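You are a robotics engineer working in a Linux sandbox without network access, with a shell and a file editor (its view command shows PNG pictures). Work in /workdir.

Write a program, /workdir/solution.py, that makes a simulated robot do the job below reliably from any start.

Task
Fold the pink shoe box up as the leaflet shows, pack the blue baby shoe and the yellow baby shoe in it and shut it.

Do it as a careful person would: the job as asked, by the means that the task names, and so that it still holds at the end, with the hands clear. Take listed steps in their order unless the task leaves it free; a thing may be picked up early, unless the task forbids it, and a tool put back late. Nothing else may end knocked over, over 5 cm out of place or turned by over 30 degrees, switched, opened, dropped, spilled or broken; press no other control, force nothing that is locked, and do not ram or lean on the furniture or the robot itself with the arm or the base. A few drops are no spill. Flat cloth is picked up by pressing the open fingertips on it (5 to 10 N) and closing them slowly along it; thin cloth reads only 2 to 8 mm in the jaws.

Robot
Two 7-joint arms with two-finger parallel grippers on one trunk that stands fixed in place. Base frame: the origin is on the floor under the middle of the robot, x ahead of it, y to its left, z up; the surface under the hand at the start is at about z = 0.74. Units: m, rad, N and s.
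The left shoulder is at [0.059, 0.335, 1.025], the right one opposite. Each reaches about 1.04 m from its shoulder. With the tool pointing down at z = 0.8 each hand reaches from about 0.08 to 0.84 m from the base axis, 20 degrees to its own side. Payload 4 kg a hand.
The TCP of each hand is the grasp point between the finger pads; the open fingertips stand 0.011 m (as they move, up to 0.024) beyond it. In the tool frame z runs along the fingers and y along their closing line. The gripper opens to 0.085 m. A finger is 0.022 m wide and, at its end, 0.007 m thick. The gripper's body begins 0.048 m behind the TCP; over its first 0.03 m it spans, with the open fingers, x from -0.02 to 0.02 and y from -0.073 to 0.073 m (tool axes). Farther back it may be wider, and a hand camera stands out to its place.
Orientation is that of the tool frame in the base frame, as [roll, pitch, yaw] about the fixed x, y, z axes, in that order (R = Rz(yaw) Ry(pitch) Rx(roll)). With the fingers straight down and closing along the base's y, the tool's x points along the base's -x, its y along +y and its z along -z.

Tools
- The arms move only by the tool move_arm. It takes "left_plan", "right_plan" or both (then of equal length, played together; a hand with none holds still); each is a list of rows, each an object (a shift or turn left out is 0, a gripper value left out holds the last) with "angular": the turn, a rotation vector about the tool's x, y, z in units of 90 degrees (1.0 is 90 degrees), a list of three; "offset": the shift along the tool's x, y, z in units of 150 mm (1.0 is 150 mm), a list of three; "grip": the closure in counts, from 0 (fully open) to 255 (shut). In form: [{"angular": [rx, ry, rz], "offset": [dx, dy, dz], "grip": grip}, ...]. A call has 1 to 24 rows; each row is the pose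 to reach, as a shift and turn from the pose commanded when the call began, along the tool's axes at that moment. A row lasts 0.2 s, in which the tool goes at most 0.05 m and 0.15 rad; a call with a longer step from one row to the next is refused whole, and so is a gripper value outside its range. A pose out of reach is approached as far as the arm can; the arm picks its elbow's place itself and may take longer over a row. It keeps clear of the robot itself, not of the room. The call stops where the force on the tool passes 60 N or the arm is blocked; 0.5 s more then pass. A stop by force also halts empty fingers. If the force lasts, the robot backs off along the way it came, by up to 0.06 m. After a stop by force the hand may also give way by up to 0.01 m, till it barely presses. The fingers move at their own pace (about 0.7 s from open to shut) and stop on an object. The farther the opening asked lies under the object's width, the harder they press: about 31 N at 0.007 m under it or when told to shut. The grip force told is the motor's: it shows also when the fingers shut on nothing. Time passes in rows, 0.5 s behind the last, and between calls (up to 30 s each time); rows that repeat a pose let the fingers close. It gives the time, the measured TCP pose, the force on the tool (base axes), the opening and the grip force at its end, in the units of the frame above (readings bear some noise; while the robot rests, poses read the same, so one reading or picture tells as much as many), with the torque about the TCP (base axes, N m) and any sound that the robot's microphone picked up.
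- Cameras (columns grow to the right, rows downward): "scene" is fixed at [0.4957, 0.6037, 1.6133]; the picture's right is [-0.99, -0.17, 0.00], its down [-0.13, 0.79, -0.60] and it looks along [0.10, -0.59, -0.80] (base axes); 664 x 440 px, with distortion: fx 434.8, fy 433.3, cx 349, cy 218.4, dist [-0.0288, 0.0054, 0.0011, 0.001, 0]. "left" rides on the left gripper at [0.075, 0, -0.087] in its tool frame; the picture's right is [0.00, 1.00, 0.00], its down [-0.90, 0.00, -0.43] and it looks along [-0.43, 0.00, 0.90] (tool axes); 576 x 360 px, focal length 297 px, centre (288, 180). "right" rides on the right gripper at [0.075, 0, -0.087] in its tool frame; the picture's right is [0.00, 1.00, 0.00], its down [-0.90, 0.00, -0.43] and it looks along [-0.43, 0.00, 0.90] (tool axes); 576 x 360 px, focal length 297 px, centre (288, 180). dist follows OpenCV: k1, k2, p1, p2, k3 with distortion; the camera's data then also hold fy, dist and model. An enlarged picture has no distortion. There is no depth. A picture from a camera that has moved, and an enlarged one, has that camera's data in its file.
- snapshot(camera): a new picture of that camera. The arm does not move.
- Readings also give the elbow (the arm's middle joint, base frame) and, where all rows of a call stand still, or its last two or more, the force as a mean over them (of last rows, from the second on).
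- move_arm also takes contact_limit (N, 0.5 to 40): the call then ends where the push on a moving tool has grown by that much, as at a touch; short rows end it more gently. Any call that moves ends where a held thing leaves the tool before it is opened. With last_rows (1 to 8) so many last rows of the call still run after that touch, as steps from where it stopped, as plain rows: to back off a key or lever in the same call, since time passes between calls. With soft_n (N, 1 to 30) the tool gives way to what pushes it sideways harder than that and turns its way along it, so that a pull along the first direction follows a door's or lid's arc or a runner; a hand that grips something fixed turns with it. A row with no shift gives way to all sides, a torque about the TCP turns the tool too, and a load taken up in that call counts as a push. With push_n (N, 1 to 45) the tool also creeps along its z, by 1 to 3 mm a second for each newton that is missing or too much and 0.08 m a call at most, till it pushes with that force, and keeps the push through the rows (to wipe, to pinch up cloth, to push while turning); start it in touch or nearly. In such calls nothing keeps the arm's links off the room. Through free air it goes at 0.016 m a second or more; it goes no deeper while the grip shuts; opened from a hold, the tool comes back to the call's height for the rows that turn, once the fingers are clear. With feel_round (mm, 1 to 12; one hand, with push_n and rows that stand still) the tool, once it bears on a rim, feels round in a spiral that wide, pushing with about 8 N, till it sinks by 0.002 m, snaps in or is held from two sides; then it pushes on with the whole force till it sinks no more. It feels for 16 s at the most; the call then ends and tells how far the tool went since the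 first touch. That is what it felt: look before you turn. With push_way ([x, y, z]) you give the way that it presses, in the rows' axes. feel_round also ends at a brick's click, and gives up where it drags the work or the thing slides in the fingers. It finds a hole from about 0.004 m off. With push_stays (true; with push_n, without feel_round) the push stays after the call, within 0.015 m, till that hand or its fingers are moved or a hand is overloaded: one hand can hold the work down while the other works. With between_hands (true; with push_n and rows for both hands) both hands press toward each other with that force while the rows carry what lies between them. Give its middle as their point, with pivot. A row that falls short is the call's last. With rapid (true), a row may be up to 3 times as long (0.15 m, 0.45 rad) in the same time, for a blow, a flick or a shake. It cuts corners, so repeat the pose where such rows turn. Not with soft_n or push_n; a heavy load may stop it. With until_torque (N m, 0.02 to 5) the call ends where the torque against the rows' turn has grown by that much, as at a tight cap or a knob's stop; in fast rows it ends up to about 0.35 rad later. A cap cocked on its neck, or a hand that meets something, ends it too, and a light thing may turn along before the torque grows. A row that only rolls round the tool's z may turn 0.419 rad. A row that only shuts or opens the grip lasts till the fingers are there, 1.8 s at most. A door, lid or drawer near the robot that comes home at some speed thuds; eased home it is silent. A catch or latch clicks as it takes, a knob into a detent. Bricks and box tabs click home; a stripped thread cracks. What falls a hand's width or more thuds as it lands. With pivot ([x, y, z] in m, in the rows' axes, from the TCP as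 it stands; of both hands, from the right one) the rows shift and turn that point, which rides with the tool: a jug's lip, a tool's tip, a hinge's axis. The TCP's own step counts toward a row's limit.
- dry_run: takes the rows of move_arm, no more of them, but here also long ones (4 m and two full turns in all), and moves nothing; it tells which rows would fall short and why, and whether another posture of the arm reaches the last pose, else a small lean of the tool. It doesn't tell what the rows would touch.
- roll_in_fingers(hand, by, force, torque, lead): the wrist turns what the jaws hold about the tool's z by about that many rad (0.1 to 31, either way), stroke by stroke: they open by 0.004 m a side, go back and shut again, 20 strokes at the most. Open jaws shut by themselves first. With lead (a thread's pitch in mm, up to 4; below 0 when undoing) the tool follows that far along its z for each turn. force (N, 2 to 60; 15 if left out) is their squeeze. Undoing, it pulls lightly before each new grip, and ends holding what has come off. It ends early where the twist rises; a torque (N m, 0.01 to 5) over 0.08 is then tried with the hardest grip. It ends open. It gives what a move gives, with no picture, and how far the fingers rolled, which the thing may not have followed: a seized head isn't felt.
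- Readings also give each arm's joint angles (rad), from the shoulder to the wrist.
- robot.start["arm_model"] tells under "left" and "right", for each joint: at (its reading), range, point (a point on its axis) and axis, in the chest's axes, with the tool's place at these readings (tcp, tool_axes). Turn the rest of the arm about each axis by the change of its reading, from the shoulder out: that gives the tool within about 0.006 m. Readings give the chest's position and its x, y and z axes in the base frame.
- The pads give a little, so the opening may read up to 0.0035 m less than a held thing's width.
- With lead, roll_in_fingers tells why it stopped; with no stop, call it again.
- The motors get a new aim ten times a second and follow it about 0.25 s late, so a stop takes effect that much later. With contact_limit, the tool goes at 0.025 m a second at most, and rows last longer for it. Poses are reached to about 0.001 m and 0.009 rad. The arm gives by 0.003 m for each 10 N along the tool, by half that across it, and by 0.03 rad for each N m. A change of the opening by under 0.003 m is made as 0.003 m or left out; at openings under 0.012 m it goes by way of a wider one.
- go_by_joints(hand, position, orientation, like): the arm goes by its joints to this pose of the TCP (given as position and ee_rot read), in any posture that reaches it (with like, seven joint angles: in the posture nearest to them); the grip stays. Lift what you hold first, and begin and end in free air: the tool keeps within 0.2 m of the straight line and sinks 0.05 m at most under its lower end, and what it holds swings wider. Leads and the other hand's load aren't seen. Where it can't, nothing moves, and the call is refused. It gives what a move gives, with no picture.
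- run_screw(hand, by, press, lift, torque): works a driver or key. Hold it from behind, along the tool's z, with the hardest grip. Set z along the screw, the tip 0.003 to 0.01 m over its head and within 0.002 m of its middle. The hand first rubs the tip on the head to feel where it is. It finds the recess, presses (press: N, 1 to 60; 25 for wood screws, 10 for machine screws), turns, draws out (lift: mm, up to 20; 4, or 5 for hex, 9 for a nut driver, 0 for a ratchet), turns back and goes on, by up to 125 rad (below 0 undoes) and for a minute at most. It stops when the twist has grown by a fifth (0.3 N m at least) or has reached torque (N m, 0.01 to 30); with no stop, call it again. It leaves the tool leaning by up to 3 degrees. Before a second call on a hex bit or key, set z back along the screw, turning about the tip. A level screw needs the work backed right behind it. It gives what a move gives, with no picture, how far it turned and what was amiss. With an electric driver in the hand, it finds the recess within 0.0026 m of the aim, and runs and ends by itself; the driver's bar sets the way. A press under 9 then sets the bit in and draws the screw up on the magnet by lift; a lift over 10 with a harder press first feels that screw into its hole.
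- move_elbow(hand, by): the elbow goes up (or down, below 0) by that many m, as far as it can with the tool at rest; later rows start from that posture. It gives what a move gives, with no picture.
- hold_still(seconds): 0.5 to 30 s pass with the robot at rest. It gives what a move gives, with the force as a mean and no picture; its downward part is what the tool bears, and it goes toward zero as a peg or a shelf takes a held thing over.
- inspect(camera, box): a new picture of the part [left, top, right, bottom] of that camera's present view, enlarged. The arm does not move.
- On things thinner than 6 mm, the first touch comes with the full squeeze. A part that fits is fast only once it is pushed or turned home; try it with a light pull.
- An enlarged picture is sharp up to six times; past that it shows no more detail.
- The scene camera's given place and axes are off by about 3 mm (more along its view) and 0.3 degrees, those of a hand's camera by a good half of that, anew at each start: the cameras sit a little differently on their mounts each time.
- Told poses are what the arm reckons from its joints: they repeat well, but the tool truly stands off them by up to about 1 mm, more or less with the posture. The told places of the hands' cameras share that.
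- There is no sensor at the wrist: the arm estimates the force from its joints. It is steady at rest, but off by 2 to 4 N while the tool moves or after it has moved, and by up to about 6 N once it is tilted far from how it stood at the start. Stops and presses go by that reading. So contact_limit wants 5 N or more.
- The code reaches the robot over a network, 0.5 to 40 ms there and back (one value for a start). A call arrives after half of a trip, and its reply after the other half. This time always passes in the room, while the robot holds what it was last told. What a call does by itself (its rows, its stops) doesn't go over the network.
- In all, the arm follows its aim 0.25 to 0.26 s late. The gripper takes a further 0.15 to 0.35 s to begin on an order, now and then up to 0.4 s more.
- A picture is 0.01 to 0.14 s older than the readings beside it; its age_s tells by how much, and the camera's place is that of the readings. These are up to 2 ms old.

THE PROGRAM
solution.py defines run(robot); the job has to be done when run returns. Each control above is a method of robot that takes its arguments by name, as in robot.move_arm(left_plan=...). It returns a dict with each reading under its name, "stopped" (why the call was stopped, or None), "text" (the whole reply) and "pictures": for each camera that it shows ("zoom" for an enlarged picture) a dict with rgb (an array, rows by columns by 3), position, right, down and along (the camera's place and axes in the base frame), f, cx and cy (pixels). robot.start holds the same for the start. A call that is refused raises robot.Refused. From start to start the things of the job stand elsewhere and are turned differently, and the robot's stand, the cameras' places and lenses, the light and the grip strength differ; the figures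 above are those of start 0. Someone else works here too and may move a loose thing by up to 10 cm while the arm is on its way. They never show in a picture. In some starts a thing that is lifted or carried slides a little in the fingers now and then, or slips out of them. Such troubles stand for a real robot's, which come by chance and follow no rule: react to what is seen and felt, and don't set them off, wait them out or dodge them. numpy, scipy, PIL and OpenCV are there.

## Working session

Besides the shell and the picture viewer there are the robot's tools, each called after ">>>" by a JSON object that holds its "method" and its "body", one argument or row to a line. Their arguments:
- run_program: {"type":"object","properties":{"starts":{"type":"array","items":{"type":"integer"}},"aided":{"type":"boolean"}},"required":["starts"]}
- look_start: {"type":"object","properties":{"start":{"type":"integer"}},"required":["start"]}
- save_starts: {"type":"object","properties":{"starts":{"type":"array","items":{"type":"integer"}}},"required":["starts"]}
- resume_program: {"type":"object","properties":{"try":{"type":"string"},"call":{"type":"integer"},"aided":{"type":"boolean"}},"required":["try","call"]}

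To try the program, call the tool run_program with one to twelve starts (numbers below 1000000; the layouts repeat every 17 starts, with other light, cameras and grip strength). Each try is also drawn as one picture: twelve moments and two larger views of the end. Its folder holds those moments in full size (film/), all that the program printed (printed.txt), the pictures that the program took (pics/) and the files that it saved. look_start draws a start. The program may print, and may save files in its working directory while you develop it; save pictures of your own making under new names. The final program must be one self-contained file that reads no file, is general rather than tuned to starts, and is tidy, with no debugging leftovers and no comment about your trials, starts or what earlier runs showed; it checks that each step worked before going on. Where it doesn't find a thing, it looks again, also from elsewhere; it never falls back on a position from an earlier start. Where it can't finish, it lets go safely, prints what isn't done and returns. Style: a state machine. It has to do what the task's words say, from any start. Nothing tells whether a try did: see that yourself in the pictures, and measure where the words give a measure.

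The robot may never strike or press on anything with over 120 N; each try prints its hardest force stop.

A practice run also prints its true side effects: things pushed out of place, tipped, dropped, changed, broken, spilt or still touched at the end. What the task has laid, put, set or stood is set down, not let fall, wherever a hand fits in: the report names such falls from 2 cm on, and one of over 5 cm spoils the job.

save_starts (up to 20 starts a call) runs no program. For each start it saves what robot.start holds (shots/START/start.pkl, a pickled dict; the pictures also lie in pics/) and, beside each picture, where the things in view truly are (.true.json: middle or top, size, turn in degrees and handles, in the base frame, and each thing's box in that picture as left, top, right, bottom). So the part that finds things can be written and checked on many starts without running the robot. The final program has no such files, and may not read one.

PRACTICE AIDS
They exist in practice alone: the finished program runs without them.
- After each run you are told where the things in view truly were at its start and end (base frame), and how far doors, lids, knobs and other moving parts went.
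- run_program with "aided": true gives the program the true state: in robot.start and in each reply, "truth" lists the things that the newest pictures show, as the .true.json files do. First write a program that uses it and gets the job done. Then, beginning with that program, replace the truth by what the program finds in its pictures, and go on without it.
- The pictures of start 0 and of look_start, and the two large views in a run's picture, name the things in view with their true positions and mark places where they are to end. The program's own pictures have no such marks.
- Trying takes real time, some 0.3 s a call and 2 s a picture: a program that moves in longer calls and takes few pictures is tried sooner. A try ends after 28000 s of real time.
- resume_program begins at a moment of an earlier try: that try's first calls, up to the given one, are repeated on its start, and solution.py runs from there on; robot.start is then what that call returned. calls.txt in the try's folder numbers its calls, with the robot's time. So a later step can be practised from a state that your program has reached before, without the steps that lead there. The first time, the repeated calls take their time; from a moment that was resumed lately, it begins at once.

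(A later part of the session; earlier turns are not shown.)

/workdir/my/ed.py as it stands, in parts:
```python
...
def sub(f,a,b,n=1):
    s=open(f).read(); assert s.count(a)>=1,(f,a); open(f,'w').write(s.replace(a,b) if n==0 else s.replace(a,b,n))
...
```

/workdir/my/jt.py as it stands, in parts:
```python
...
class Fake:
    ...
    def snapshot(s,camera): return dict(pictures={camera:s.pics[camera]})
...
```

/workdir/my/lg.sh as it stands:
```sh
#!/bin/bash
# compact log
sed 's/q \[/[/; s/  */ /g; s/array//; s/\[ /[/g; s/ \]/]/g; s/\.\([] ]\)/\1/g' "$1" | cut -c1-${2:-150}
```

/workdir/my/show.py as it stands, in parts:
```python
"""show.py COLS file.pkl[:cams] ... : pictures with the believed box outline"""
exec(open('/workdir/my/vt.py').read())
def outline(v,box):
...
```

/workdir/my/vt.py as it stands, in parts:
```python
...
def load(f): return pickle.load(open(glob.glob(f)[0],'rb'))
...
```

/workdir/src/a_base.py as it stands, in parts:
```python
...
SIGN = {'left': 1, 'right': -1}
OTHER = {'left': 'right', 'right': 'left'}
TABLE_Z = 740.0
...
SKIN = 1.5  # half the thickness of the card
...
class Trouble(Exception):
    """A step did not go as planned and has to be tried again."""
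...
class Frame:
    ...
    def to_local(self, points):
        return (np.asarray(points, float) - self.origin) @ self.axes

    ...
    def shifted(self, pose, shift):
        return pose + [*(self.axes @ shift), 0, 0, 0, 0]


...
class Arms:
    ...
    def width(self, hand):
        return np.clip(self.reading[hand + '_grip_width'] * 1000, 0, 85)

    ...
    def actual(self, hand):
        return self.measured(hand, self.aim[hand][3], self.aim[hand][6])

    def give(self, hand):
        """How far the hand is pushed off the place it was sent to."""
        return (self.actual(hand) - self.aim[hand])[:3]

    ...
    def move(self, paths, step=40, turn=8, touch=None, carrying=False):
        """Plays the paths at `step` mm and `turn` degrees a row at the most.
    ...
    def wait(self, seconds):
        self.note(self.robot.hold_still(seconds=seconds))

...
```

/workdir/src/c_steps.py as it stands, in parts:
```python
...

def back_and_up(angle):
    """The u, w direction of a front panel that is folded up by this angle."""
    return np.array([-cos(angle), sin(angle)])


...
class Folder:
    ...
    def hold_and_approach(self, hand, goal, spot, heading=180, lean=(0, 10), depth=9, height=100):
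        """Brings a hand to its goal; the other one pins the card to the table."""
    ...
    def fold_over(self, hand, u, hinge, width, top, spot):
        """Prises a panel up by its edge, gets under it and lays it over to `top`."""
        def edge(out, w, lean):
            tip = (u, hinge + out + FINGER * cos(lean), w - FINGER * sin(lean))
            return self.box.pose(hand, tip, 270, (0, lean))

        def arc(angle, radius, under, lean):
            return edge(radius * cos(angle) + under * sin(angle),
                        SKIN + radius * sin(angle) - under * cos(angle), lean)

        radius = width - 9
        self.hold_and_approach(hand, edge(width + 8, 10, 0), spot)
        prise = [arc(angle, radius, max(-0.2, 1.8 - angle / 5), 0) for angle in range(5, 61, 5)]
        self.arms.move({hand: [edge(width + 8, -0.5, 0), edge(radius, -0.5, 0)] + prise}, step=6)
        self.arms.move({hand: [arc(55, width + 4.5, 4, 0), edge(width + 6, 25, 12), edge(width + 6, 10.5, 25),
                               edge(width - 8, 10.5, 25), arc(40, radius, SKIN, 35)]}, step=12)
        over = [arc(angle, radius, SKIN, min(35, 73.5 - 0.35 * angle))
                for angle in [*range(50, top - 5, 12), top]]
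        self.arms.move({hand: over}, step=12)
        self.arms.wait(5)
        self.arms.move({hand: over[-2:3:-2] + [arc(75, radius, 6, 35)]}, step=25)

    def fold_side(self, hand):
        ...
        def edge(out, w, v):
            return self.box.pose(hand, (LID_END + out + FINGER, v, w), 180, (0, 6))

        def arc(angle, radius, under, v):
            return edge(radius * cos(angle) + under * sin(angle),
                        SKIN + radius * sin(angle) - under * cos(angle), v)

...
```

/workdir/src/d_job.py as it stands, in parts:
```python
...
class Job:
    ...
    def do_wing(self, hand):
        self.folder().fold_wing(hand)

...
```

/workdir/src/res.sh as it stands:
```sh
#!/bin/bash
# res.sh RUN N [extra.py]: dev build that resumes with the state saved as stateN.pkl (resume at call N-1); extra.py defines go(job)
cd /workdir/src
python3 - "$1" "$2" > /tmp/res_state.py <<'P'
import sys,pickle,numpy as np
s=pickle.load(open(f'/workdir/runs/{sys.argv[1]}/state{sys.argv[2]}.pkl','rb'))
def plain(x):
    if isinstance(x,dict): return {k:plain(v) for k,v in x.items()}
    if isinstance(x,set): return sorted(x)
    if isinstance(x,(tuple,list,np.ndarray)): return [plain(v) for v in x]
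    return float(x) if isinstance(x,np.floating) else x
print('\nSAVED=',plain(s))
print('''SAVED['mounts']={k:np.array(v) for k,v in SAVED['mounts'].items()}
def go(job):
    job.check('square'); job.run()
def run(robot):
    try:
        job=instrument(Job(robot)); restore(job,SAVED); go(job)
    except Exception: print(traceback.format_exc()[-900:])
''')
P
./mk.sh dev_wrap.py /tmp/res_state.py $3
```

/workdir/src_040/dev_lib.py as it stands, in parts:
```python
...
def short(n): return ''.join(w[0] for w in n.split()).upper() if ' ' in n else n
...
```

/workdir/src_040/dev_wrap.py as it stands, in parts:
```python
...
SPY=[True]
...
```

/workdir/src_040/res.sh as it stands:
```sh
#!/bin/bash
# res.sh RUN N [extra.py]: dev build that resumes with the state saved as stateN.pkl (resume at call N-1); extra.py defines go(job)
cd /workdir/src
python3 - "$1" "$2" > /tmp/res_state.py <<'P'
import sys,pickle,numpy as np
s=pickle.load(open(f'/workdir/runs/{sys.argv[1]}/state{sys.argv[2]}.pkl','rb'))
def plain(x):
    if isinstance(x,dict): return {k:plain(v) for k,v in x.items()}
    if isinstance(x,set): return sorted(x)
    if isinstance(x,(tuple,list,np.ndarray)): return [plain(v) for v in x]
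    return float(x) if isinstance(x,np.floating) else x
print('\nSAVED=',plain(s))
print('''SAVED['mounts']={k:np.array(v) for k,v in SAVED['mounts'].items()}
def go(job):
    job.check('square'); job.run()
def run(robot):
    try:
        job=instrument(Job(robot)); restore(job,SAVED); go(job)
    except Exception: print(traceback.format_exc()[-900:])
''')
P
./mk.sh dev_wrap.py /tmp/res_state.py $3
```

View /workdir/runs/053_start59/film.png

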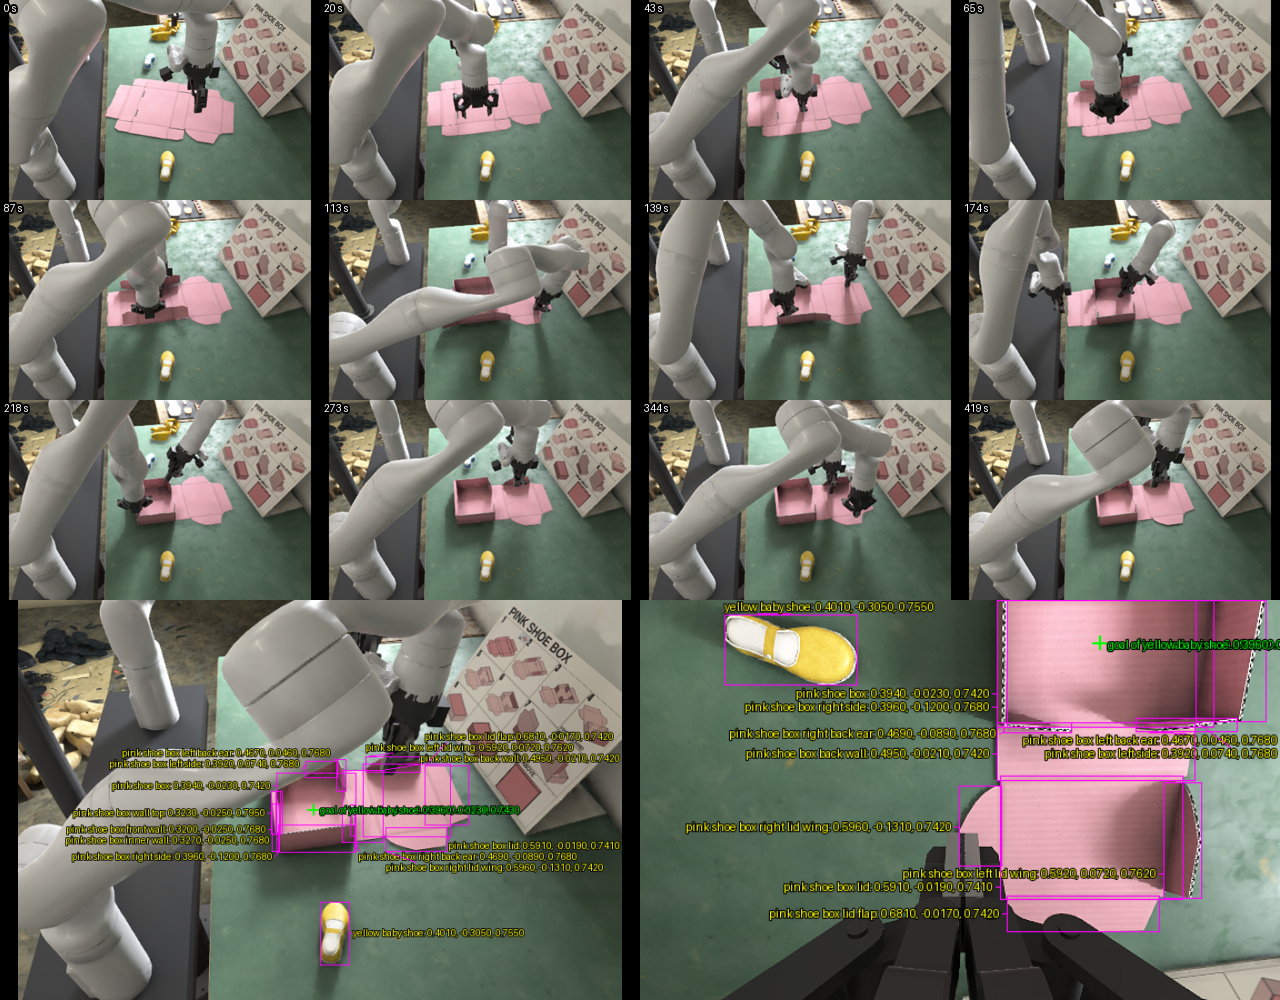

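```bash
cd /workdir; for s in 55 57 59 60 62; do echo == $s; awk '/STATE front/{f=1} /STATE right wing/&&/ok True/{f=0} f' runs/053_start$s/log.txt | my/lg.sh /dev/stdin 125 | grep -E " (773|731|750) " | head -12; done; ls runs/053_start59 | tr '\n' ' '
```

```text
== 55
157 286.3 l [609.4 158.8 750 268.4 0 0 0] give [-0.1 -0.1 -0.5] w 0.0 F [0.8 0.3 -1.4] j [8 54 -18 76 19 52 61]
158 287.6 r [544 -35 731 178.4 -0.3 -10 0] give [0.2 0.6 11.8] w 0.0 F [-6.1 -6.2 23.1] j [5 57 -40 86 35 45 126]
159 291.5 l [608.4 123.6 773 268.4 0 0 0] give [2.7 7.8 4.8] w 0.0 F [0.6 12.3 7.1] j [11 53 -19 73 19 57 59]
172 315.1 r [599.4 -152.5 750 87.6 0 0 0] give [-0.1 0.4 -0.1] w 0.0 F [-0.7 -0.7 2.8] j [-1 58 -38 78 39 57 43]
173 316.5 l [547.6 45.4 731 177.6 0.4 10 0] give [0.9 -0.6 12] w 0.0 F [-5.4 6.1 18.9] j [0 61 -48 85 43 49 125]
174 320.4 r [600.9 -117.3 773 87.6 0 0 0] give [0.9 -4.5 1.4] w 0.0 F [0.1 -7.4 4.3] j [3 57 -38 74 37 61 42]
== 57
132 246.9 l [607.3 154.1 750 269.8 0 0 0] give [0.6 -0.4 -0] w 0.0 F [0.2 -2.5 0.5] j [8 54 -18 77 19 52 59]
133 248.2 r [546.5 -41.2 731 179.8 -0 -10 0] give [-0.3 0.4 11.8] w 0.0 F [-6.2 -6.1 19.4] j [3 58 -41 85 36 45 127]
134 252.2 l [607.1 118.8 773 269.8 0 0 0] give [2.4 8.2 5.2] w 0.0 F [-0.4 10.3 12.4] j [12 53 -18 73 18 57 57]
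147 276.7 r [606.4 -158.5 750 89.1 0 0 0] give [-0.5 -0.2 0.1] w 0.0 F [0.8 -1.5 -1.3] j [-1 58 -38 77 39 58 45]
148 278.0 l [549.5 38 731 179.1 0.2 10 0] give [0 0.1 12.1] w 0.0 F [-4.7 4.3 21.2] j [1 61 -47 84 43 49 124]
149 281.9 r [606.9 -123.2 773 89.1 0 0 0] give [0.6 -3.7 1.6] w 0.0 F [0.9 -6 2.4] j [2 58 -39 73 38 63 43]
== 59
136 253.9 l [606 136.1 750 270.1 0 0 0] give [-0 -0.2 -0] w 0.0 F [0 -0.6 1.3] j [10 54 -18 76 18 53 58]
137 255.2 r [546.5 -59.6 731 180.1 0 -10 0] give [0.6 0.2 10.8] w 0.0 F [-5.7 -4.3 19.4] j [2 57 -40 87 35 44 129]
138 259.1 l [606.1 100.8 773 270.1 0 0 0] give [2 7.9 4.5] w 0.0 F [-1.3 10.9 8.7] j [13 54 -18 71 18 58 56]
151 282.1 r [606.9 -176.2 750 89.4 0 0 0] give [-0.5 0.2 0.3] w 0.0 F [0.5 0.5 1.3] j [-1 56 -32 78 32 55 51]
152 283.4 l [548.8 20 731 179.4 0.1 10 0] give [0.3 -0.3 11.9] w 0.0 F [-6 4 21.6] j [3 61 -47 83 43 50 122]
153 287.3 r [607.2 -140.9 773 89.4 0 0 0] give [-0.6 0.3 0.8] w 0.0 F [0.1 -0.1 0.7] j [3 56 -33 75 31 59 49]
165 307.9 r [608.7 -176.4 750 89.6 0 0 0] give [0.6 0.3 0.2] w 0.0 F [0.3 0.3 -0.1] j [17 52 3 79 -3 50 76]
166 309.2 l [550.1 19.7 731 179.6 0.1 10 0] give [-0 -0.8 12] w 0.0 F [-6.7 3.8 22.1] j [3 61 -47 82 42 49 123]
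167 313.1 r [608.9 -141.1 773 89.6 0 0 0] give [-0.1 0.3 0.7] w 0.0 F [-0.7 -1 0.5] j [21 51 3 75 -3 54 73]
181 338.4 r [610.6 -175.9 750 90.1 0 0 0] give [-0.5 0.6 0.1] w 0.0 F [0.2 0 0.3] j [-1 56 -32 77 32 55 52]
182 339.7 l [550.2 19.6 731 180.1 -0 10 0] give [-0 -0.6 12.2] w 0.0 F [-6.9 4.5 21] j [3 61 -47 82 43 50 122]
183 343.7 r [610.6 -140.6 773 90.1 0 0 0] give [0 0 0.4] w 0.0 F [1.5 1.2 0.7] j [3 56 -32 74 30 59 51]
== 60
131 244.2 l [614.6 155.3 750 270.1 0 0 0] give [0.1 -0 0.3] w 0.0 F [0.2 -1.2 1.1] j [8 55 -19 75 20 54 59]
132 245.5 r [555.1 -40.4 731 180.1 0 -10 0] give [0.8 0.4 12.2] w 0.0 F [-4.3 -3.4 21.2] j [3 58 -41 83 35 46 129]
133 249.4 l [614.7 120 773 270.1 0 0 0] give [1.7 8.4 4.3] w 0.0 F [-0.3 10.3 8.1] j [11 54 -19 71 19 58 57]
146 272.7 r [615.1 -156.9 750 89.7 0 0 0] give [-0.2 -0 0.1] w 0.0 F [0.2 0.6 0.6] j [3 57 -28 75 28 56 54]
147 274.1 l [556.2 39.1 731 179.7 0.1 10 0] give [0.3 -0.6 11.6] w 0.0 F [-5.8 2.6 21.4] j [1 61 -48 83 43 50 124]
148 278.0 r [615.3 -121.6 773 89.7 0 0 0] give [1.5 -5 1.9] w 0.0 F [0.3 -6.9 3.5] j [7 56 -28 71 27 60 52]
== 62
132 246.1 l [609.7 156.8 750 270.3 0 0 0] give [0.2 0 -0.3] w 0.0 F [-0.3 0.2 1] j [8 54 -18 76 18 52 60]
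133 247.4 r [550.9 -39.2 731 180.3 0.1 -10 0] give [1.2 0.2 11.3] w 0.0 F [-4.1 -3.8 19.8] j [4 58 -40 84 35 46 129]
134 251.4 l [609.9 121.5 773 270.3 0 0 0] give [1.9 7.6 4.2] w 0.0 F [0.6 10.1 6.5] j [11 53 -18 73 18 57 57]
147 276.6 r [611.4 -155 750 89.8 0 0 0] give [0.2 -0.4 0.7] w 0.0 F [0.9 -0.3 0.6] j [-1 59 -37 75 37 58 47]
148 277.9 l [552 40.7 731 179.8 0 10 0] give [-0.1 0.3 11] w 0.0 F [-4.8 4.9 20.8] j [1 61 -47 84 43 49 124]
149 282.5 r [611.5 -119.8 773 89.8 0 0 0] give [-0.2 -0.3 -0.6] w 0.0 F [0.9 -0.8 0.6] j [3 58 -39 72 37 62 45]
161 302.9 r [614 -154.4 750 90.4 0 0 0] give [0.8 0.2 0.3] w 0.0 F [1.5 -0.9 0.9] j [18 53 1 76 -1 52 74]
162 304.2 l [552.7 40.8 731 180.4 -0.1 10 0] give [0.4 -0.2 11.2] w 0.0 F [-4.6 2.7 19.7] j [1 60 -46 84 42 48 124]
163 308.1 r [613.7 -119.1 773 90.4 0 0 0] give [2.1 -8.8 2.6] w 0.0 F [-0.2 -11.3 5.3] j [21 52 1 72 -1 56 70]
calls.txt film film.png log.txt pics printed.txt solution.py state132.pkl state146.pkl state161.pkl state176.pkl state19.pkl state191.pkl state206.pkl state221.pkl state25.pkl state41.pkl state57.pkl state6.pkl state76.pkl state95.pkl v01.pkl v02.pkl v03.pkl v04.pkl v05.pkl v06.pkl v07.pkl v08.pkl v09.pkl v10.pkl v11.pkl v12.pkl v13.pkl v14.pkl v15.pkl v16.pkl v17.pkl v18.pkl v19.pkl v20.pkl v21.pkl v22.pkl v23.pkl v24.pkl v25.pkl v26.pkl v27.pkl 
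```

```bash
cd /workdir/src; cat > xlib2.py <<'E'

def fine2(job,hand,names,start=0,stop=999,split=True,low=20):
    """prints true angles after every waypoint"""
    arms=job.arms; mv=arms.move; robot=job.robot; SPY[0]=False; n=[0]; on=[False]
    def tell():
        T={x['name'].replace('pink shoe box ',''):x for x in robot.snapshot(camera='scene')['truth']}
        g=lambda k:T[k]['now'] if k in T else float('nan')
        b=T.get('pink shoe box')
        a=arms.actual(hand); u,v,w=job.box.frame.to_local(a[:3]); gv=arms.give(hand); go=arms.give(OTHER[hand])
        bb=b and (job.box.frame.to_local(np.array(b['centre'])*1000)[:2], round(b['yaw']+90-job.box.frame.yaw,2))
        with open('fine.txt','a') as f: print(f"{n[0]} tip {u:.1f} {v:.1f} {w:.1f} gap {arms.width(hand):.0f} give {gv} F {np.array(arms.reading[hand+'_force'])} other {go} | {bb}",*[f'{short(k)} {g(k):.1f}' for k in names],*[job.box.frame.to_local(np.array(T[k]['centre'])*1000) for k in names[:1] if k in T],file=f)
    def split_move(paths,**k):
        if arms.aim[hand][2]<TABLE_Z+low: on[0]=True
        if not on[0]: return mv(paths,**k)
        n[0]+=1
        if n[0]>stop: raise Trouble('end')
        if split and n[0]>=start and (split is True or n[0] in split):
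            for i in range(max(map(len,paths.values()))):
                r=mv({h:[p[min(i,len(p)-1)]] for h,p in paths.items()},**k); tell()
        else:
            r=mv(paths,**k)
            if n[0]>=start: tell()
        return r
    arms.move=split_move
E
cat > x2.py <<'E'
def go(job):
    fine2(job,'right',['right lid wing'],1,2)
    try: job.do_wing('right')
    except Trouble as t: print(t)
E
cat xlib2.py x2.py > /tmp/x.py; ./res.sh 053_start59 146 /tmp/x.py; python3 - <<'E'
import json
d=json.load(open('/workdir/shots/8/pics/000_scene.true.json')) if False else None
import glob
f=sorted(glob.glob('/workdir/shots/8/**/*.true.json',recursive=True)); print(f)
d=json.load(open(f[-1])); print([x for x in (d if isinstance(d,list) else d.get('things',d)) if 'wing' in x['name']][:2])
E
```

```text
['/workdir/shots/8/pics/000_left.true.json', '/workdir/shots/8/pics/000_right.true.json', '/workdir/shots/8/pics/000_scene.true.json']
[{'name': 'pink shoe box right lid wing', 'centre': [0.548, -0.203, 0.741], 'handles': [[0.554, -0.223, 0.741]], 'moves': 'turns', 'axis': [-0.94, 0.33, 0.0], 'pivot': [0.552, -0.183, 0.741], 'now': 0.0, 'shut_open': [90.0, 0.0], 'box': [397, 290, 477, 313]}, {'name': 'pink shoe box left lid wing', 'centre': [0.623, 0.009, 0.741], 'handles': [[0.64, 0.021, 0.741]], 'moves': 'turns', 'axis': [0.94, -0.33, 0.0], 'pivot': [0.613, -0.009, 0.741], 'now': 0.0, 'shut_open': [90.0, 0.0], 'box': [393, 207, 460, 222]}]
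```

>>> {"method": "resume_program", "body": {
  "try": "053_start59",
  "call": 145,
  "aided": true
}}

```text
start 59: the program ran to its end; ended at 294 s after 35 calls; force stops 0; side effects: shoe box lid is still touched; picture: runs/054_start59/film.png
truly, at the start (base frame, m): pink shoe box middle [0.397, -0.03, 0.741], turned -109.0 degrees; blue baby shoe middle [0.396, 0.256, 0.755], turned 73.0 degrees; pink shoe box inside top [0.399, -0.031, 0.743], turned -109.0 degrees; yellow baby shoe middle [0.401, -0.305, 0.755], turned 74.0 degrees; pink shoe box right lid wing middle [0.548, -0.203, 0.741], turned to 0.0 degrees (shut 90.0, open 0.0); pink shoe box right back ear middle [0.45, -0.18, 0.741], turned to 0.0 degrees (shut 90.0, open 0.0); pink shoe box left side middle [0.438, 0.086, 0.741], turned to 0.0 degrees (shut 90.0, open 0.0); pink shoe box right side middle [0.356, -0.147, 0.741], turned to 0.0 degrees (shut 90.0, open 0.0); pink shoe box lid middle [0.582, -0.096, 0.741], turned to 0.0 degrees (shut 90.0, open 0.0); pink shoe box back wall middle [0.492, -0.064, 0.741], turned to -0.0 degrees (shut 90.0, open 0.0); pink shoe box left back ear middle [0.532, 0.052, 0.741], turned to 0.0 degrees (shut 90.0, open 0.0); pink shoe box left front ear middle [0.344, 0.119, 0.741], turned to -0.0 degrees (shut 90.0, open 0.0); pink shoe box lid flap middle [0.668, -0.126, 0.741], turned to 0.0 degrees (shut 90.0, open 0.0); pink shoe box left lid wing middle [0.623, 0.009, 0.741], turned to 0.0 degrees (shut 90.0, open 0.0); pink shoe box right front ear middle [0.262, -0.113, 0.741], turned to -0.0 degrees (shut 90.0, open 0.0); duster middle [0.514, 0.505, 0.759], its own corners [[0.583, 0.55, 0.741], [0.562, 0.476,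 0.758], [0.424, 0.454, 0.741], [0.427, 0.537, 0.751]], 24% lying open
truly, at the end (base frame, m): pink shoe box middle [0.39, -0.019, 0.742], turned -90.0 degrees; pink shoe box inside top [0.392, -0.019, 0.743], turned -90.0 degrees; yellow baby shoe middle [0.401, -0.305, 0.755], turned 74.0 degrees; pink shoe box right lid wing middle [0.589, -0.132, 0.742], turned to 0.0 degrees (shut 90.0, open 0.0); pink shoe box left lid wing middle [0.59, 0.071, 0.761], turned to 94.3 degrees (shut 90.0, open 0.0); pink shoe box lid middle [0.587, -0.02, 0.741], turned to 0.1 degrees (shut 90.0, open 0.0); pink shoe box back wall middle [0.491, -0.019, 0.741], turned to -0.1 degrees (shut 90.0, open 0.0); pink shoe box left back ear middle [0.465, 0.049, 0.768], turned to 83.2 degrees (shut 90.0, open 0.0); pink shoe box lid flap middle [0.678, -0.02, 0.742], turned to 0.1 degrees (shut 90.0, open 0.0); pink shoe box right back ear middle [0.464, -0.087, 0.768], turned to 84.3 degrees (shut 90.0, open 0.0); pink shoe box left side middle [0.391, 0.078, 0.768], turned to 89.2 degrees (shut 90.0, open 0.0); pink shoe box right side middle [0.39, -0.115, 0.768], turned to 89.2 degrees (shut 90.0, open 0.0); pink shoe box inner wall middle [0.323, -0.018, 0.768], turned to 89.2 degrees (shut 90.0, open 0.0); pink shoe box wall top middle [0.319, -0.018, 0.795], turned to 90.0 degrees (shut 90.0, open 0.0); pink shoe box front wall middle [0.316, -0.018, 0.768], turned to 89.5 degrees (shut 90.0, open 0.0); leaflet middle [0.861, 0.071, 0.873], turned -81.0 degrees
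truly, parts that move: pink shoe box right lid wing turns from 90 (shut) to 0 (open) degrees: 0 at the start, 0 to 13.8 on the way, 0 at the end; pink shoe box right back ear turns from 90 (shut) to 0 (open) degrees: 0 at the start, -27.9 to 147.7 on the way, 84.3 at the end; pink shoe box left side turns from 90 (shut) to 0 (open) degrees: 0 at the start, 0 to 147 on the way, 89.2 at the end; pink shoe box right side turns from 90 (shut) to 0 (open) degrees: 0 at the start, 0 to 146.8 on the way, 89.2 at the end; pink shoe box lid turns from 90 (shut) to 0 (open) degrees: 0 at the start, -0.2 to 0.2 on the way, 0.1 at the end; pink shoe box back wall turns from 90 (shut) to 0 (open) degrees: -0 at the start, -0.2 to 0.2 on the way, -0.1 at the end; pink shoe box left back ear turns from 90 (shut) to 0 (open) degrees: 0 at the start, -28.2 to 145.6 on the way, 83.2 at the end; pink shoe box left front ear turns from 90 (shut) to 0 (open) degrees: -0 at the start, -28.3 to 146.3 on the way, 89.6 at the end
end
```

```bash
cd /workdir; my/lg.sh runs/054_start59/fine.txt 200
```

```text
1 tip 217.6 -155.7 10.4 gap 0 give [-0.4 -0.1 0.4] F [0 -0.1 0.5] other [-0.5 0.1 12.1] | (([-1.4, 0.4]), -0.44) RLW 0.3 [198.7 -111.6 2]
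2 tip 217.4 -155.4 -0.4 gap 0 give [-0.6 0.2 0.1] F [0.2 0.8 0] other [-0.5 0.1 12] | (([-1.4, 0.4]), -0.44) RLW 0.3 [198.7 -111.6 2]
2 tip 218.5 -146.4 -0.6 gap 0 give [0.4 -7.8 -0.1] F [-0.3 -9.4 1.3] other [-0.2 0.2 12.1] | (([-0.4, 0.5]), -0.44) RLW 0.0 [198.7 -111.6 1]
2 tip 218.7 -145.8 2.6 gap 0 give [0.6 -7.3 -1.3] F [0.9 -9 -1.6] other [-0.1 0.2 12] | (([-0.4, 0.5]), 0.56) RLW 3.7 [199.7 -111.6 3]
2 tip 218.8 -145.5 6.6 gap 0 give [0.7 -7.5 -1.4] F [1.4 -8.5 -1.7] other [0 0.2 12] | (([-0.4, 0.5]), 0.56) RLW 8.6 [199.7 -111.6 4]
2 tip 219.0 -145.1 9.5 gap 0 give [0.9 -7.8 -1.6] F [1.4 -8.7 -2.2] other [0 0.2 12] | (([-0.4, 0.5]), 0.56) RLW 12.4 [199.7 -110.6 6]
2 tip 218.0 -144.2 12.3 gap 0 give [-0 -7.8 -1.8] F [0.5 -8 -1.9] other [0 0.3 12] | (([-0.4, 0.5]), 0.56) RLW 13.8 [199.7 -110.6 6]
2 tip 217.5 -134.8 17.5 gap 0 give [-0.5 0.3 0.5] F [-1.3 1.3 -0.2] other [0.1 0.2 12] | (([-0.4, -0.5]), 0.56) RLW 0.0 [199.7 -111.6 1]
2 tip 217.6 -133.4 20.3 gap 0 give [-0.4 0.2 0.5] F [-0.3 0.7 -0.1] other [0.1 0.2 12] | (([-0.4, -0.5]), 0.56) RLW 0.0 [199.7 -111.6 1]
2 tip 218.3 -131.5 23.3 gap 0 give [0.3 0.4 0.9] F [-1.2 0.2 0.3] other [0.1 0.2 12] | (([-0.4, -0.5]), 0.56) RLW 0.0 [199.7 -111.6 1]
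2 tip 217.7 -130.0 25.6 gap 0 give [-0.3 -0 0.7] F [-1.4 -0.1 -0.2] other [0.1 0.2 12] | (([-0.4, -0.5]), 0.56) RLW 0.0 [199.7 -111.6 1]
2 tip 217.4 -128.1 27.9 gap 0 give [-0.6 -0.2 0.7] F [-1.8 -0.9 -0.4] other [0.3 0.1 12] | (([-0.4, -0.5]), 0.56) RLW 0.0 [199.7 -111.6 2]
2 tip 217.8 -125.7 29.9 gap 0 give [-0.2 -0.2 0.5] F [-1.9 -0.5 -0.9] other [0.3 0.1 12] | (([-0.4, -0.5]), 0.56) RLW 0.0 [199.7 -111.6 2]
2 tip 217.5 -123.1 31.6 gap 0 give [-0.5 -0.1 0.3] F [-1.2 0 -0.6] other [0.3 0.1 12] | (([-0.4, -0.5]), 0.56) RLW 0.0 [199.7 -111.6 2]
2 tip 217.7 -120.8 33.3 gap 0 give [-0.3 -0.5 0.3] F [-0.6 -0.1 -1] other [0.3 0.1 12] | (([-0.4, -0.5]), 0.56) RLW 0.0 [199.7 -111.6 2]
```

```bash
cd /workdir; cat my/ed.py; python3 - <<'E'
import sys; sys.path.insert(0,'/workdir/my')
from ed import *
sub(C,'''        radius = width - 9
        self.hold_and_approach(hand, edge(width + 8, 10, 0), spot)
        prise = [arc(angle, radius, max(-0.2, 1.8 - angle / 5), 0) for angle in range(5, 61, 5)]
        self.arms.move({hand: [edge(width + 8, -0.5, 0), edge(radius, -0.5, 0)] + prise}, step=6)
        self.arms.move({hand: [arc(55, width + 4.5, 4, 0), edge(width + 6, 25, 12), edge(width + 6, 10.5, 25),
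                               edge(width - 8, 10.5, 25), arc(40, radius, SKIN, 35)]}, step=12)
        over = [arc(angle, radius, SKIN, min(35, 73.5 - 0.35 * angle))
                for angle in [*range(50, top - 5, 12), top]]
        self.arms.move({hand: over}, step=12)
        self.arms.wait(5)
        self.arms.move({hand: over[-2:3:-2] + [arc(75, radius, 6, 35)]}, step=25)
''','''        move, holder, radius = self.arms.move, OTHER[hand], width - 9
        held = self.hold_and_approach(hand, edge(width + 8, 10, 0), spot, depth=13)
        braced = self.box.shifted(held, [0, 5 * SIGN[hand], 0])
        prise = [arc(angle, width - push, under, 0) for angle, push, under in PRISE]
        move({hand: [edge(width + 8, -0.5, 0), edge(width, -0.5, 0)] + prise,
              holder: [held, held] + [braced] * (len(prise) - 1) + [held]}, step=6)
        move({hand: [arc(55, width + 4.5, 4, 0), edge(width + 6, 25, 12), edge(width + 6, 10.5, 25),
                     edge(width - 8, 10.5, 25), arc(40, radius, SKIN, 35)]}, step=12)
        over = [arc(angle, radius, SKIN, min(35, 73.5 - 0.35 * angle)) for angle in [*range(50, top - 5, 12), top]]
        move({hand: over}, step=12)
        self.arms.wait(5)
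        move({hand: over[-2:3:-2] + [arc(75, radius, 6, 35)]}, step=25)
''')
sub(C,'''def back_and_up(angle):''','''# A finger lifts a flat panel by friction on its edge: the panel's angle, how far
# the finger is sent into the edge, and how far under the middle of the edge.
PRISE = [(angle, min(13, 17 - angle / 7), max(-0.2, 2 - angle / 4)) for angle in range(0, 61, 5)]


def back_and_up(angle):''')
E
cd src; cat xlib2.py x2.py > /tmp/x.py; ./res.sh 053_start59 146 /tmp/x.py
```

```text
A='/workdir/src/a_base.py'; B='/workdir/src/b_vision.py'; C='/workdir/src/c_steps.py'; D='/workdir/src/d_job.py'
def sub(f,a,b,n=1):
    s=open(f).read(); assert s.count(a)>=1,(f,a); open(f,'w').write(s.replace(a,b) if n==0 else s.replace(a,b,n))
def between(f,a,b,new):
    s=open(f).read(); i=s.index(a); j=s.index(b,i); open(f,'w').write(s[:i]+new+s[j:])
```

>>> {"method": "resume_program", "body": {
  "try": "053_start59",
  "call": 145,
  "aided": true
}}

```text
start 59: the program ran to its end; ended at 295 s after 37 calls; force stops 0; side effects: shoe box lid is still touched; shoe box right dust is still touched; picture: runs/055_start59/film.png
truly, at the start (base frame, m): pink shoe box middle [0.397, -0.03, 0.741], turned -109.0 degrees; blue baby shoe middle [0.396, 0.256, 0.755], turned 73.0 degrees; pink shoe box inside top [0.399, -0.031, 0.743], turned -109.0 degrees; yellow baby shoe middle [0.401, -0.305, 0.755], turned 74.0 degrees; pink shoe box right lid wing middle [0.548, -0.203, 0.741], turned to 0.0 degrees (shut 90.0, open 0.0); pink shoe box right back ear middle [0.45, -0.18, 0.741], turned to 0.0 degrees (shut 90.0, open 0.0); pink shoe box left side middle [0.438, 0.086, 0.741], turned to 0.0 degrees (shut 90.0, open 0.0); pink shoe box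 right side middle [0.356, -0.147, 0.741], turned to 0.0 degrees (shut 90.0, open 0.0); pink shoe box lid middle [0.582, -0.096, 0.741], turned to 0.0 degrees (shut 90.0, open 0.0); pink shoe box back wall middle [0.492, -0.064, 0.741], turned to -0.0 degrees (shut 90.0, open 0.0); pink shoe box left back ear middle [0.532, 0.052, 0.741], turned to 0.0 degrees (shut 90.0, open 0.0); pink shoe box left front ear middle [0.344, 0.119, 0.741], turned to -0.0 degrees (shut 90.0, open 0.0); pink shoe box lid flap middle [0.668, -0.126, 0.741], turned to 0.0 degrees (shut 90.0, open 0.0); pink shoe box left lid wing middle [0.623, 0.009, 0.741], turned to 0.0 degrees (shut 90.0, open 0.0); pink shoe box right front ear middle [0.262, -0.113, 0.741], turned to -0.0 degrees (shut 90.0, open 0.0); duster middle [0.514, 0.505, 0.759], its own corners [[0.583, 0.55, 0.741], [0.562, 0.476, 0.758], [0.424, 0.454, 0.741], [0.427, 0.537, 0.751]], 24% lying open
truly, at the end (base frame, m): pink shoe box middle [0.391, -0.019, 0.742], turned -90.0 degrees; pink shoe box inside top [0.393, -0.019, 0.743], turned -90.0 degrees; yellow baby shoe middle [0.401, -0.305, 0.755], turned 74.0 degrees; pink shoe box right lid wing middle [0.59, -0.123, 0.758], turned to 55.1 degrees (shut 90.0, open 0.0); pink shoe box left lid wing middle [0.591, 0.071, 0.761], turned to 94.3 degrees (shut 90.0, open 0.0); pink shoe box lid middle [0.587, -0.02, 0.741], turned to 0.2 degrees (shut 90.0, open 0.0); pink shoe box back wall middle [0.492, -0.02, 0.741], turned to -0.2 degrees (shut 90.0, open 0.0); pink shoe box left back ear middle [0.465, 0.048, 0.768], turned to 83.2 degrees (shut 90.0, open 0.0); pink shoe box lid flap middle [0.678, -0.02, 0.742], turned to 0.2 degrees (shut 90.0, open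 0.0); pink shoe box right back ear middle [0.465, -0.087, 0.768], turned to 84.3 degrees (shut 90.0, open 0.0); pink shoe box left side middle [0.391, 0.077, 0.768], turned to 89.2 degrees (shut 90.0, open 0.0); pink shoe box right side middle [0.391, -0.116, 0.768], turned to 89.2 degrees (shut 90.0, open 0.0); pink shoe box inner wall middle [0.324, -0.019, 0.768], turned to 89.2 degrees (shut 90.0, open 0.0); pink shoe box wall top middle [0.32, -0.019, 0.795], turned to 90.0 degrees (shut 90.0, open 0.0); pink shoe box front wall middle [0.317, -0.019, 0.768], turned to 89.5 degrees (shut 90.0, open 0.0); leaflet middle [0.861, 0.071, 0.873], turned -81.0 degrees
truly, parts that move: pink shoe box right lid wing turns from 90 (shut) to 0 (open) degrees: 0 at the start, 0 to 55.1 on the way, 55.1 at the end; pink shoe box right back ear turns from 90 (shut) to 0 (open) degrees: 0 at the start, 0 to 84.3 on the way, 84.3 at the end; pink shoe box left side turns from 90 (shut) to 0 (open) degrees: 0 at the start, 0 to 89.2 on the way, 89.2 at the end; pink shoe box right side turns from 90 (shut) to 0 (open) degrees: 0 at the start, 0 to 89.2 on the way, 89.2 at the end; pink shoe box lid turns from 90 (shut) to 0 (open) degrees: 0 at the start, 0 to 0.2 on the way, 0.2 at the end; pink shoe box back wall turns from 90 (shut) to 0 (open) degrees: -0 at the start, -0.2 to -0 on the way, -0.2 at the end; pink shoe box left back ear turns from 90 (shut) to 0 (open) degrees: 0 at the start, 0 to 83.3 on the way, 83.2 at the end; pink shoe box left front ear turns from 90 (shut) to 0 (open) degrees: -0 at the start, -0 to -0 on the way, -0 at the end
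end
```

```bash
cd /workdir; my/lg.sh runs/055_start59/fine.txt 200
```

```text
1 tip 217.8 -155.6 10.6 gap 0 give [-0.2 -0 0.6] F [0 -0.7 0.7] other [-0.3 0.1 16] | (([-1.4, 0.4]), -0.44) RLW 0.3 [198.7 -111.6 2]
2 tip 217.7 -155.4 -0.4 gap 0 give [-0.3 0.2 0.1] F [0.2 0.1 0.4] other [-0.3 0.1 16] | (([-1.4, 0.4]), -0.44) RLW 0.3 [198.7 -111.6 2]
2 tip 217.7 -148.0 -0.5 gap 0 give [-0.3 -0.4 -0] F [0.5 -1.1 0.1] other [-0.2 0.1 16] | (([-0.4, 0.5]), -0.44) RLW 0.3 [198.7 -111.6 2]
2 tip 218.7 -146.5 -0.3 gap 0 give [0.6 -11.9 0.2] F [-0.4 -14.5 2.3] other [0.8 4.7 16] | (([-0.4, -0.5]), 0.56) RLW -0.0 [199.7 -111.6 1]
2 tip 219.1 -146.2 2.8 gap 0 give [1 -11.6 -0.8] F [0.3 -12.7 0.4] other [0.9 4.7 16] | (([-0.4, -0.5]), 0.56) RLW 3.7 [199.7 -111.6 3]
2 tip 219.2 -145.6 6.0 gap 0 give [1 -11.5 -1.3] F [0.6 -12.6 0.2] other [1 4.7 15.9] | (([-0.4, -0.5]), 0.56) RLW 7.9 [199.7 -111.6 4]
2 tip 219.2 -145.4 9.3 gap 0 give [1 -12 -0.7] F [0.4 -12.1 -1] other [1 4.7 15.9] | (([0.6, -0.5]), 0.56) RLW 12.0 [199.7 -110.6 6]
2 tip 219.3 -144.7 11.4 gap 0 give [1.2 -12.1 -1.3] F [0.3 -11.8 -1.3] other [1.1 4.7 16] | (([0.6, -0.5]), 0.56) RLW 14.8 [200.7 -110.6 7]
2 tip 219.8 -143.3 14.9 gap 0 give [1.7 -11.8 -0.4] F [0.7 -12.5 0.3] other [1.2 4.7 16] | (([0.6, -0.5]), 0.56) RLW 19.6 [200.7 -110.6 8]
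2 tip 220.0 -141.9 18.7 gap 0 give [1.9 -11.4 0.8] F [0.4 -12 1.7] other [1.3 4.7 15.9] | (([0.6, -0.5]), 0.56) RLW 24.6 [200.6 -109.6 10]
2 tip 220.1 -140.7 21.5 gap 0 give [1.9 -11.2 0.8] F [-0.2 -11.5 1.4] other [1.3 4.6 15.9] | (([0.6, -0.5]), 0.56) RLW 28.9 [200.6 -108.6 11]
2 tip 220.2 -138.7 25.1 gap 0 give [2.1 -10.5 1.7] F [-1.1 -12 2.2] other [1.3 4.6 15.9] | (([0.6, -0.5]), 0.56) RLW 34.0 [200.6 -107.6 13]
2 tip 220.1 -136.0 28.3 gap 0 give [2 -9.3 2.2] F [-1.1 -12.2 3.9] other [1.3 4.6 15.9] | (([0.6, -0.5]), 0.56) RLW 39.1 [200.6 -106.6 14]
2 tip 219.9 -133.5 31.3 gap 0 give [1.8 -8.5 2.6] F [-1.2 -11.6 5.8] other [1.4 4.2 15.8] | (([0.6, -0.5]), 0.56) RLW 44.2 [200.6 -105.6 15]
2 tip 220.1 -130.3 34.3 gap 0 give [2 -7.4 3.1] F [-0.3 -10 5.6] other [1.4 4.2 15.8] | (([0.6, -0.5]), 0.56) RLW 49.6 [200.6 -104.6 17]
2 tip 220.1 -127.2 36.9 gap 0 give [2 -6.6 3.5] F [-0.4 -8.1 4.6] other [1.3 -0.9 16] | (([0.6, -0.5]), 0.56) RLW 55.1 [200.6 -102.6 18]
```

```bash
cd /workdir; for s in 55 56 57 58 60 61 62; do awk '/STATE right wing/&&/ok True/{f=1} /STATE flap/{f=0} f' runs/053_start$s/log.txt | my/lg.sh /dev/stdin 105 | grep -E " (772\.[0-9]|77[0-9]) " | head -2; grep "STATE flap" runs/053_start$s/log.txt | cut -c1-110; done;  for s in 55 56 57 58 59 60 61 62; do awk '/STATE calibrate/&&/ok True/{f=1} /STATE right side/{f=0} f' runs/053_start$s/log.txt | my/lg.sh /dev/stdin 105 | grep -E " 780\.[0-9] " | head -2; done
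```

```text
188 346.1 l [683.4 32.4 772.3 178.4 0.2 6 0] give [6.6 2.9 7.1] w 0.0 F [7.9 2.9 4.4] j [9 71 -48 42 41 7
STATE flap v 25 n 195 t 356.1 seen True ok True [388.    9.9] -0.9 flap=48 b[-21 241   4] y[  48 -254    1] mi
173 332.6 l [685.3 35.3 772.3 181 -0.1 6 0] give [6.4 3.5 6.7] w 0.0 F [9.7 4 3.1] j [9 71 -47 43 40 74 1
STATE flap v 23 n 180 t 343.1 seen True ok True [392.    0.2] 1.5 flap=51 y[  99 -265  -58] b[125 365   6] mis
163 307.4 l [685.7 27.5 772.3 179.6 0 6 0] give [6.7 3.8 7.5] w 0.0 F [8 1.3 6.2] j [10 71 -48 41 41 75 1
STATE flap v 21 n 170 t 318.3 seen True ok True [391.4  -0.7] 0.1 flap=48 b[-24 265  41] y[  16 -349  -40] mis
188 345.8 l [684.5 61.9 772.3 179.2 0.1 6 0] give [6.8 3.1 6.7] w 0.0 F [9.8 2.5 6.5] j [6 69 -45 47 39 7
STATE flap v 25 n 195 t 355.8 seen True ok True [390.4  36.5] -0.2 flap=48 b[ 22 283  25] y[  35 -242    1] mi
162 304.2 l [692.4 30 772.3 180.3 -0 6 0] give [6 3.1 7.2] w 0.0 F [8 -1.3 5.1] j [10 72 -48 39 41 76 142
STATE flap v 21 n 169 t 315.1 seen True ok True [398.7  -1.7] 0.8 flap=48 b[ 43 235  -8] y[   0 -265  -58] mis
162 306.3 r [686.7 -40 772.3 180.8 0.1 -6 0] give [6.1 -3.1 6.8] w 0.0 F [9.3 -2.2 7.1] j [6 75 -63 43 56
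STATE flap v 21 n 169 t 317.8 seen True ok True [391.3 -12.7] 0.1 flap=47 b[-36 269  56] y[ -31 -298   37] mis
178 334.7 l [688.9 33.7 772.3 181.1 -0.1 6 0] give [6 3.5 6.6] w 0.0 F [9.1 2.6 3.5] j [10 71 -47 42 40 7
STATE flap v 23 n 185 t 345.1 seen True ok True [396.1  -1.8] 1.6 flap=50 b[127 285 -66] y[  86 -293   62] mis
58 82.6 l [360.8 135.1 780.1 269.6 0 0 0] give [0.3 7.4 3.9] w 0.0 F [-0.7 13.8 11.6] j [-2 40 -49 120 48
74 115.5 r [358.9 -123 780.1 89.7 0 0 0] give [-0.8 -2.2 0.3] w 0.0 F [0.5 -5.6 4] j [1 41 -49 120 48 42 
43 73.6 l [363.3 129.2 780.1 270.4 0 0 0] give [-1.2 6.4 4.6] w 0.0 F [-2.7 15.5 11.8] j [33 30 -1 121 2 
58 103.4 r [367.8 -131.2 780.1 91.2 0 0 0] give [-0.3 -2.2 0.1] w 0.0 F [0.8 -5.2 1.3] j [-3 43 -52 119 5
33 48.8 l [361 127.1 780.1 270 0 0 0] give [-1.5 8.7 4] w 0.0 F [-4 12.8 15.3] j [-1 41 -50 120 48 43 10]
49 80.9 r [363 -132.9 780.1 90.6 0 0 0] give [-0.7 -2.4 2.6] w 0.0 F [-0.5 -4.9 1.3] j [-1 41 -49 120 48 
57 85.5 l [359.5 161 780.1 270.1 0 0 0] give [-1.1 7.6 3.5] w 0.0 F [-0.7 16.1 13.5] j [-5 38 -48 123 47 
73 117.6 r [360.7 -97.9 780.1 90.4 0 0 0] give [-1.3 -4.8 3.5] w 0.0 F [1.1 -5.8 1.9] j [3 43 -51 117 49 
32 43.5 l [361.8 112.3 780.1 270 0 0 0] give [-1.3 8.2 3.3] w 0.0 F [-2.9 14 15.2] j [1 42 -51 118 48 45 
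48 75.6 r [363.7 -147.8 780.1 90.5 0 0 0] give [-1.1 -7.4 3.2] w 0.0 F [-1.5 -12.1 11.6] j [-3 39 -49 122
31 44.6 l [368.9 127 780.1 269.9 0 0 0] give [-1.7 8.1 4.1] w 0.0 F [-3.3 13.8 13.7] j [-1 41 -50 118 48 
47 76.6 r [370.5 -132.6 780.1 90.6 0 0 0] give [-0.8 -6.6 2.7] w 0.0 F [-1.5 -12.7 11.2] j [-1 41 -49 119
32 46.0 l [362.1 118 780.1 270.1 0 0 0] give [-1 6.2 3.5] w 0.0 F [-2.4 10.8 6.7] j [1 41 -50 118 48 44 8
48 77.9 r [364.4 -141.6 780.1 90.8 0 0 0] give [0.1 -2.5 0.6] w 0.0 F [0.4 -3.8 2.2] j [-2 40 -49 120 48 
32 44.6 l [364.2 127.9 780.1 270.1 0 0 0] give [-1.1 7.3 4.2] w 0.0 F [-2.7 13.8 13.3] j [-1 41 -50 119 4
48 76.5 r [366.6 -131.9 780.1 90.7 0 0 0] give [-1.7 -6.6 3.9] w 0.0 F [-2 -14 12.8] j [-2 41 -50 119 48 
```

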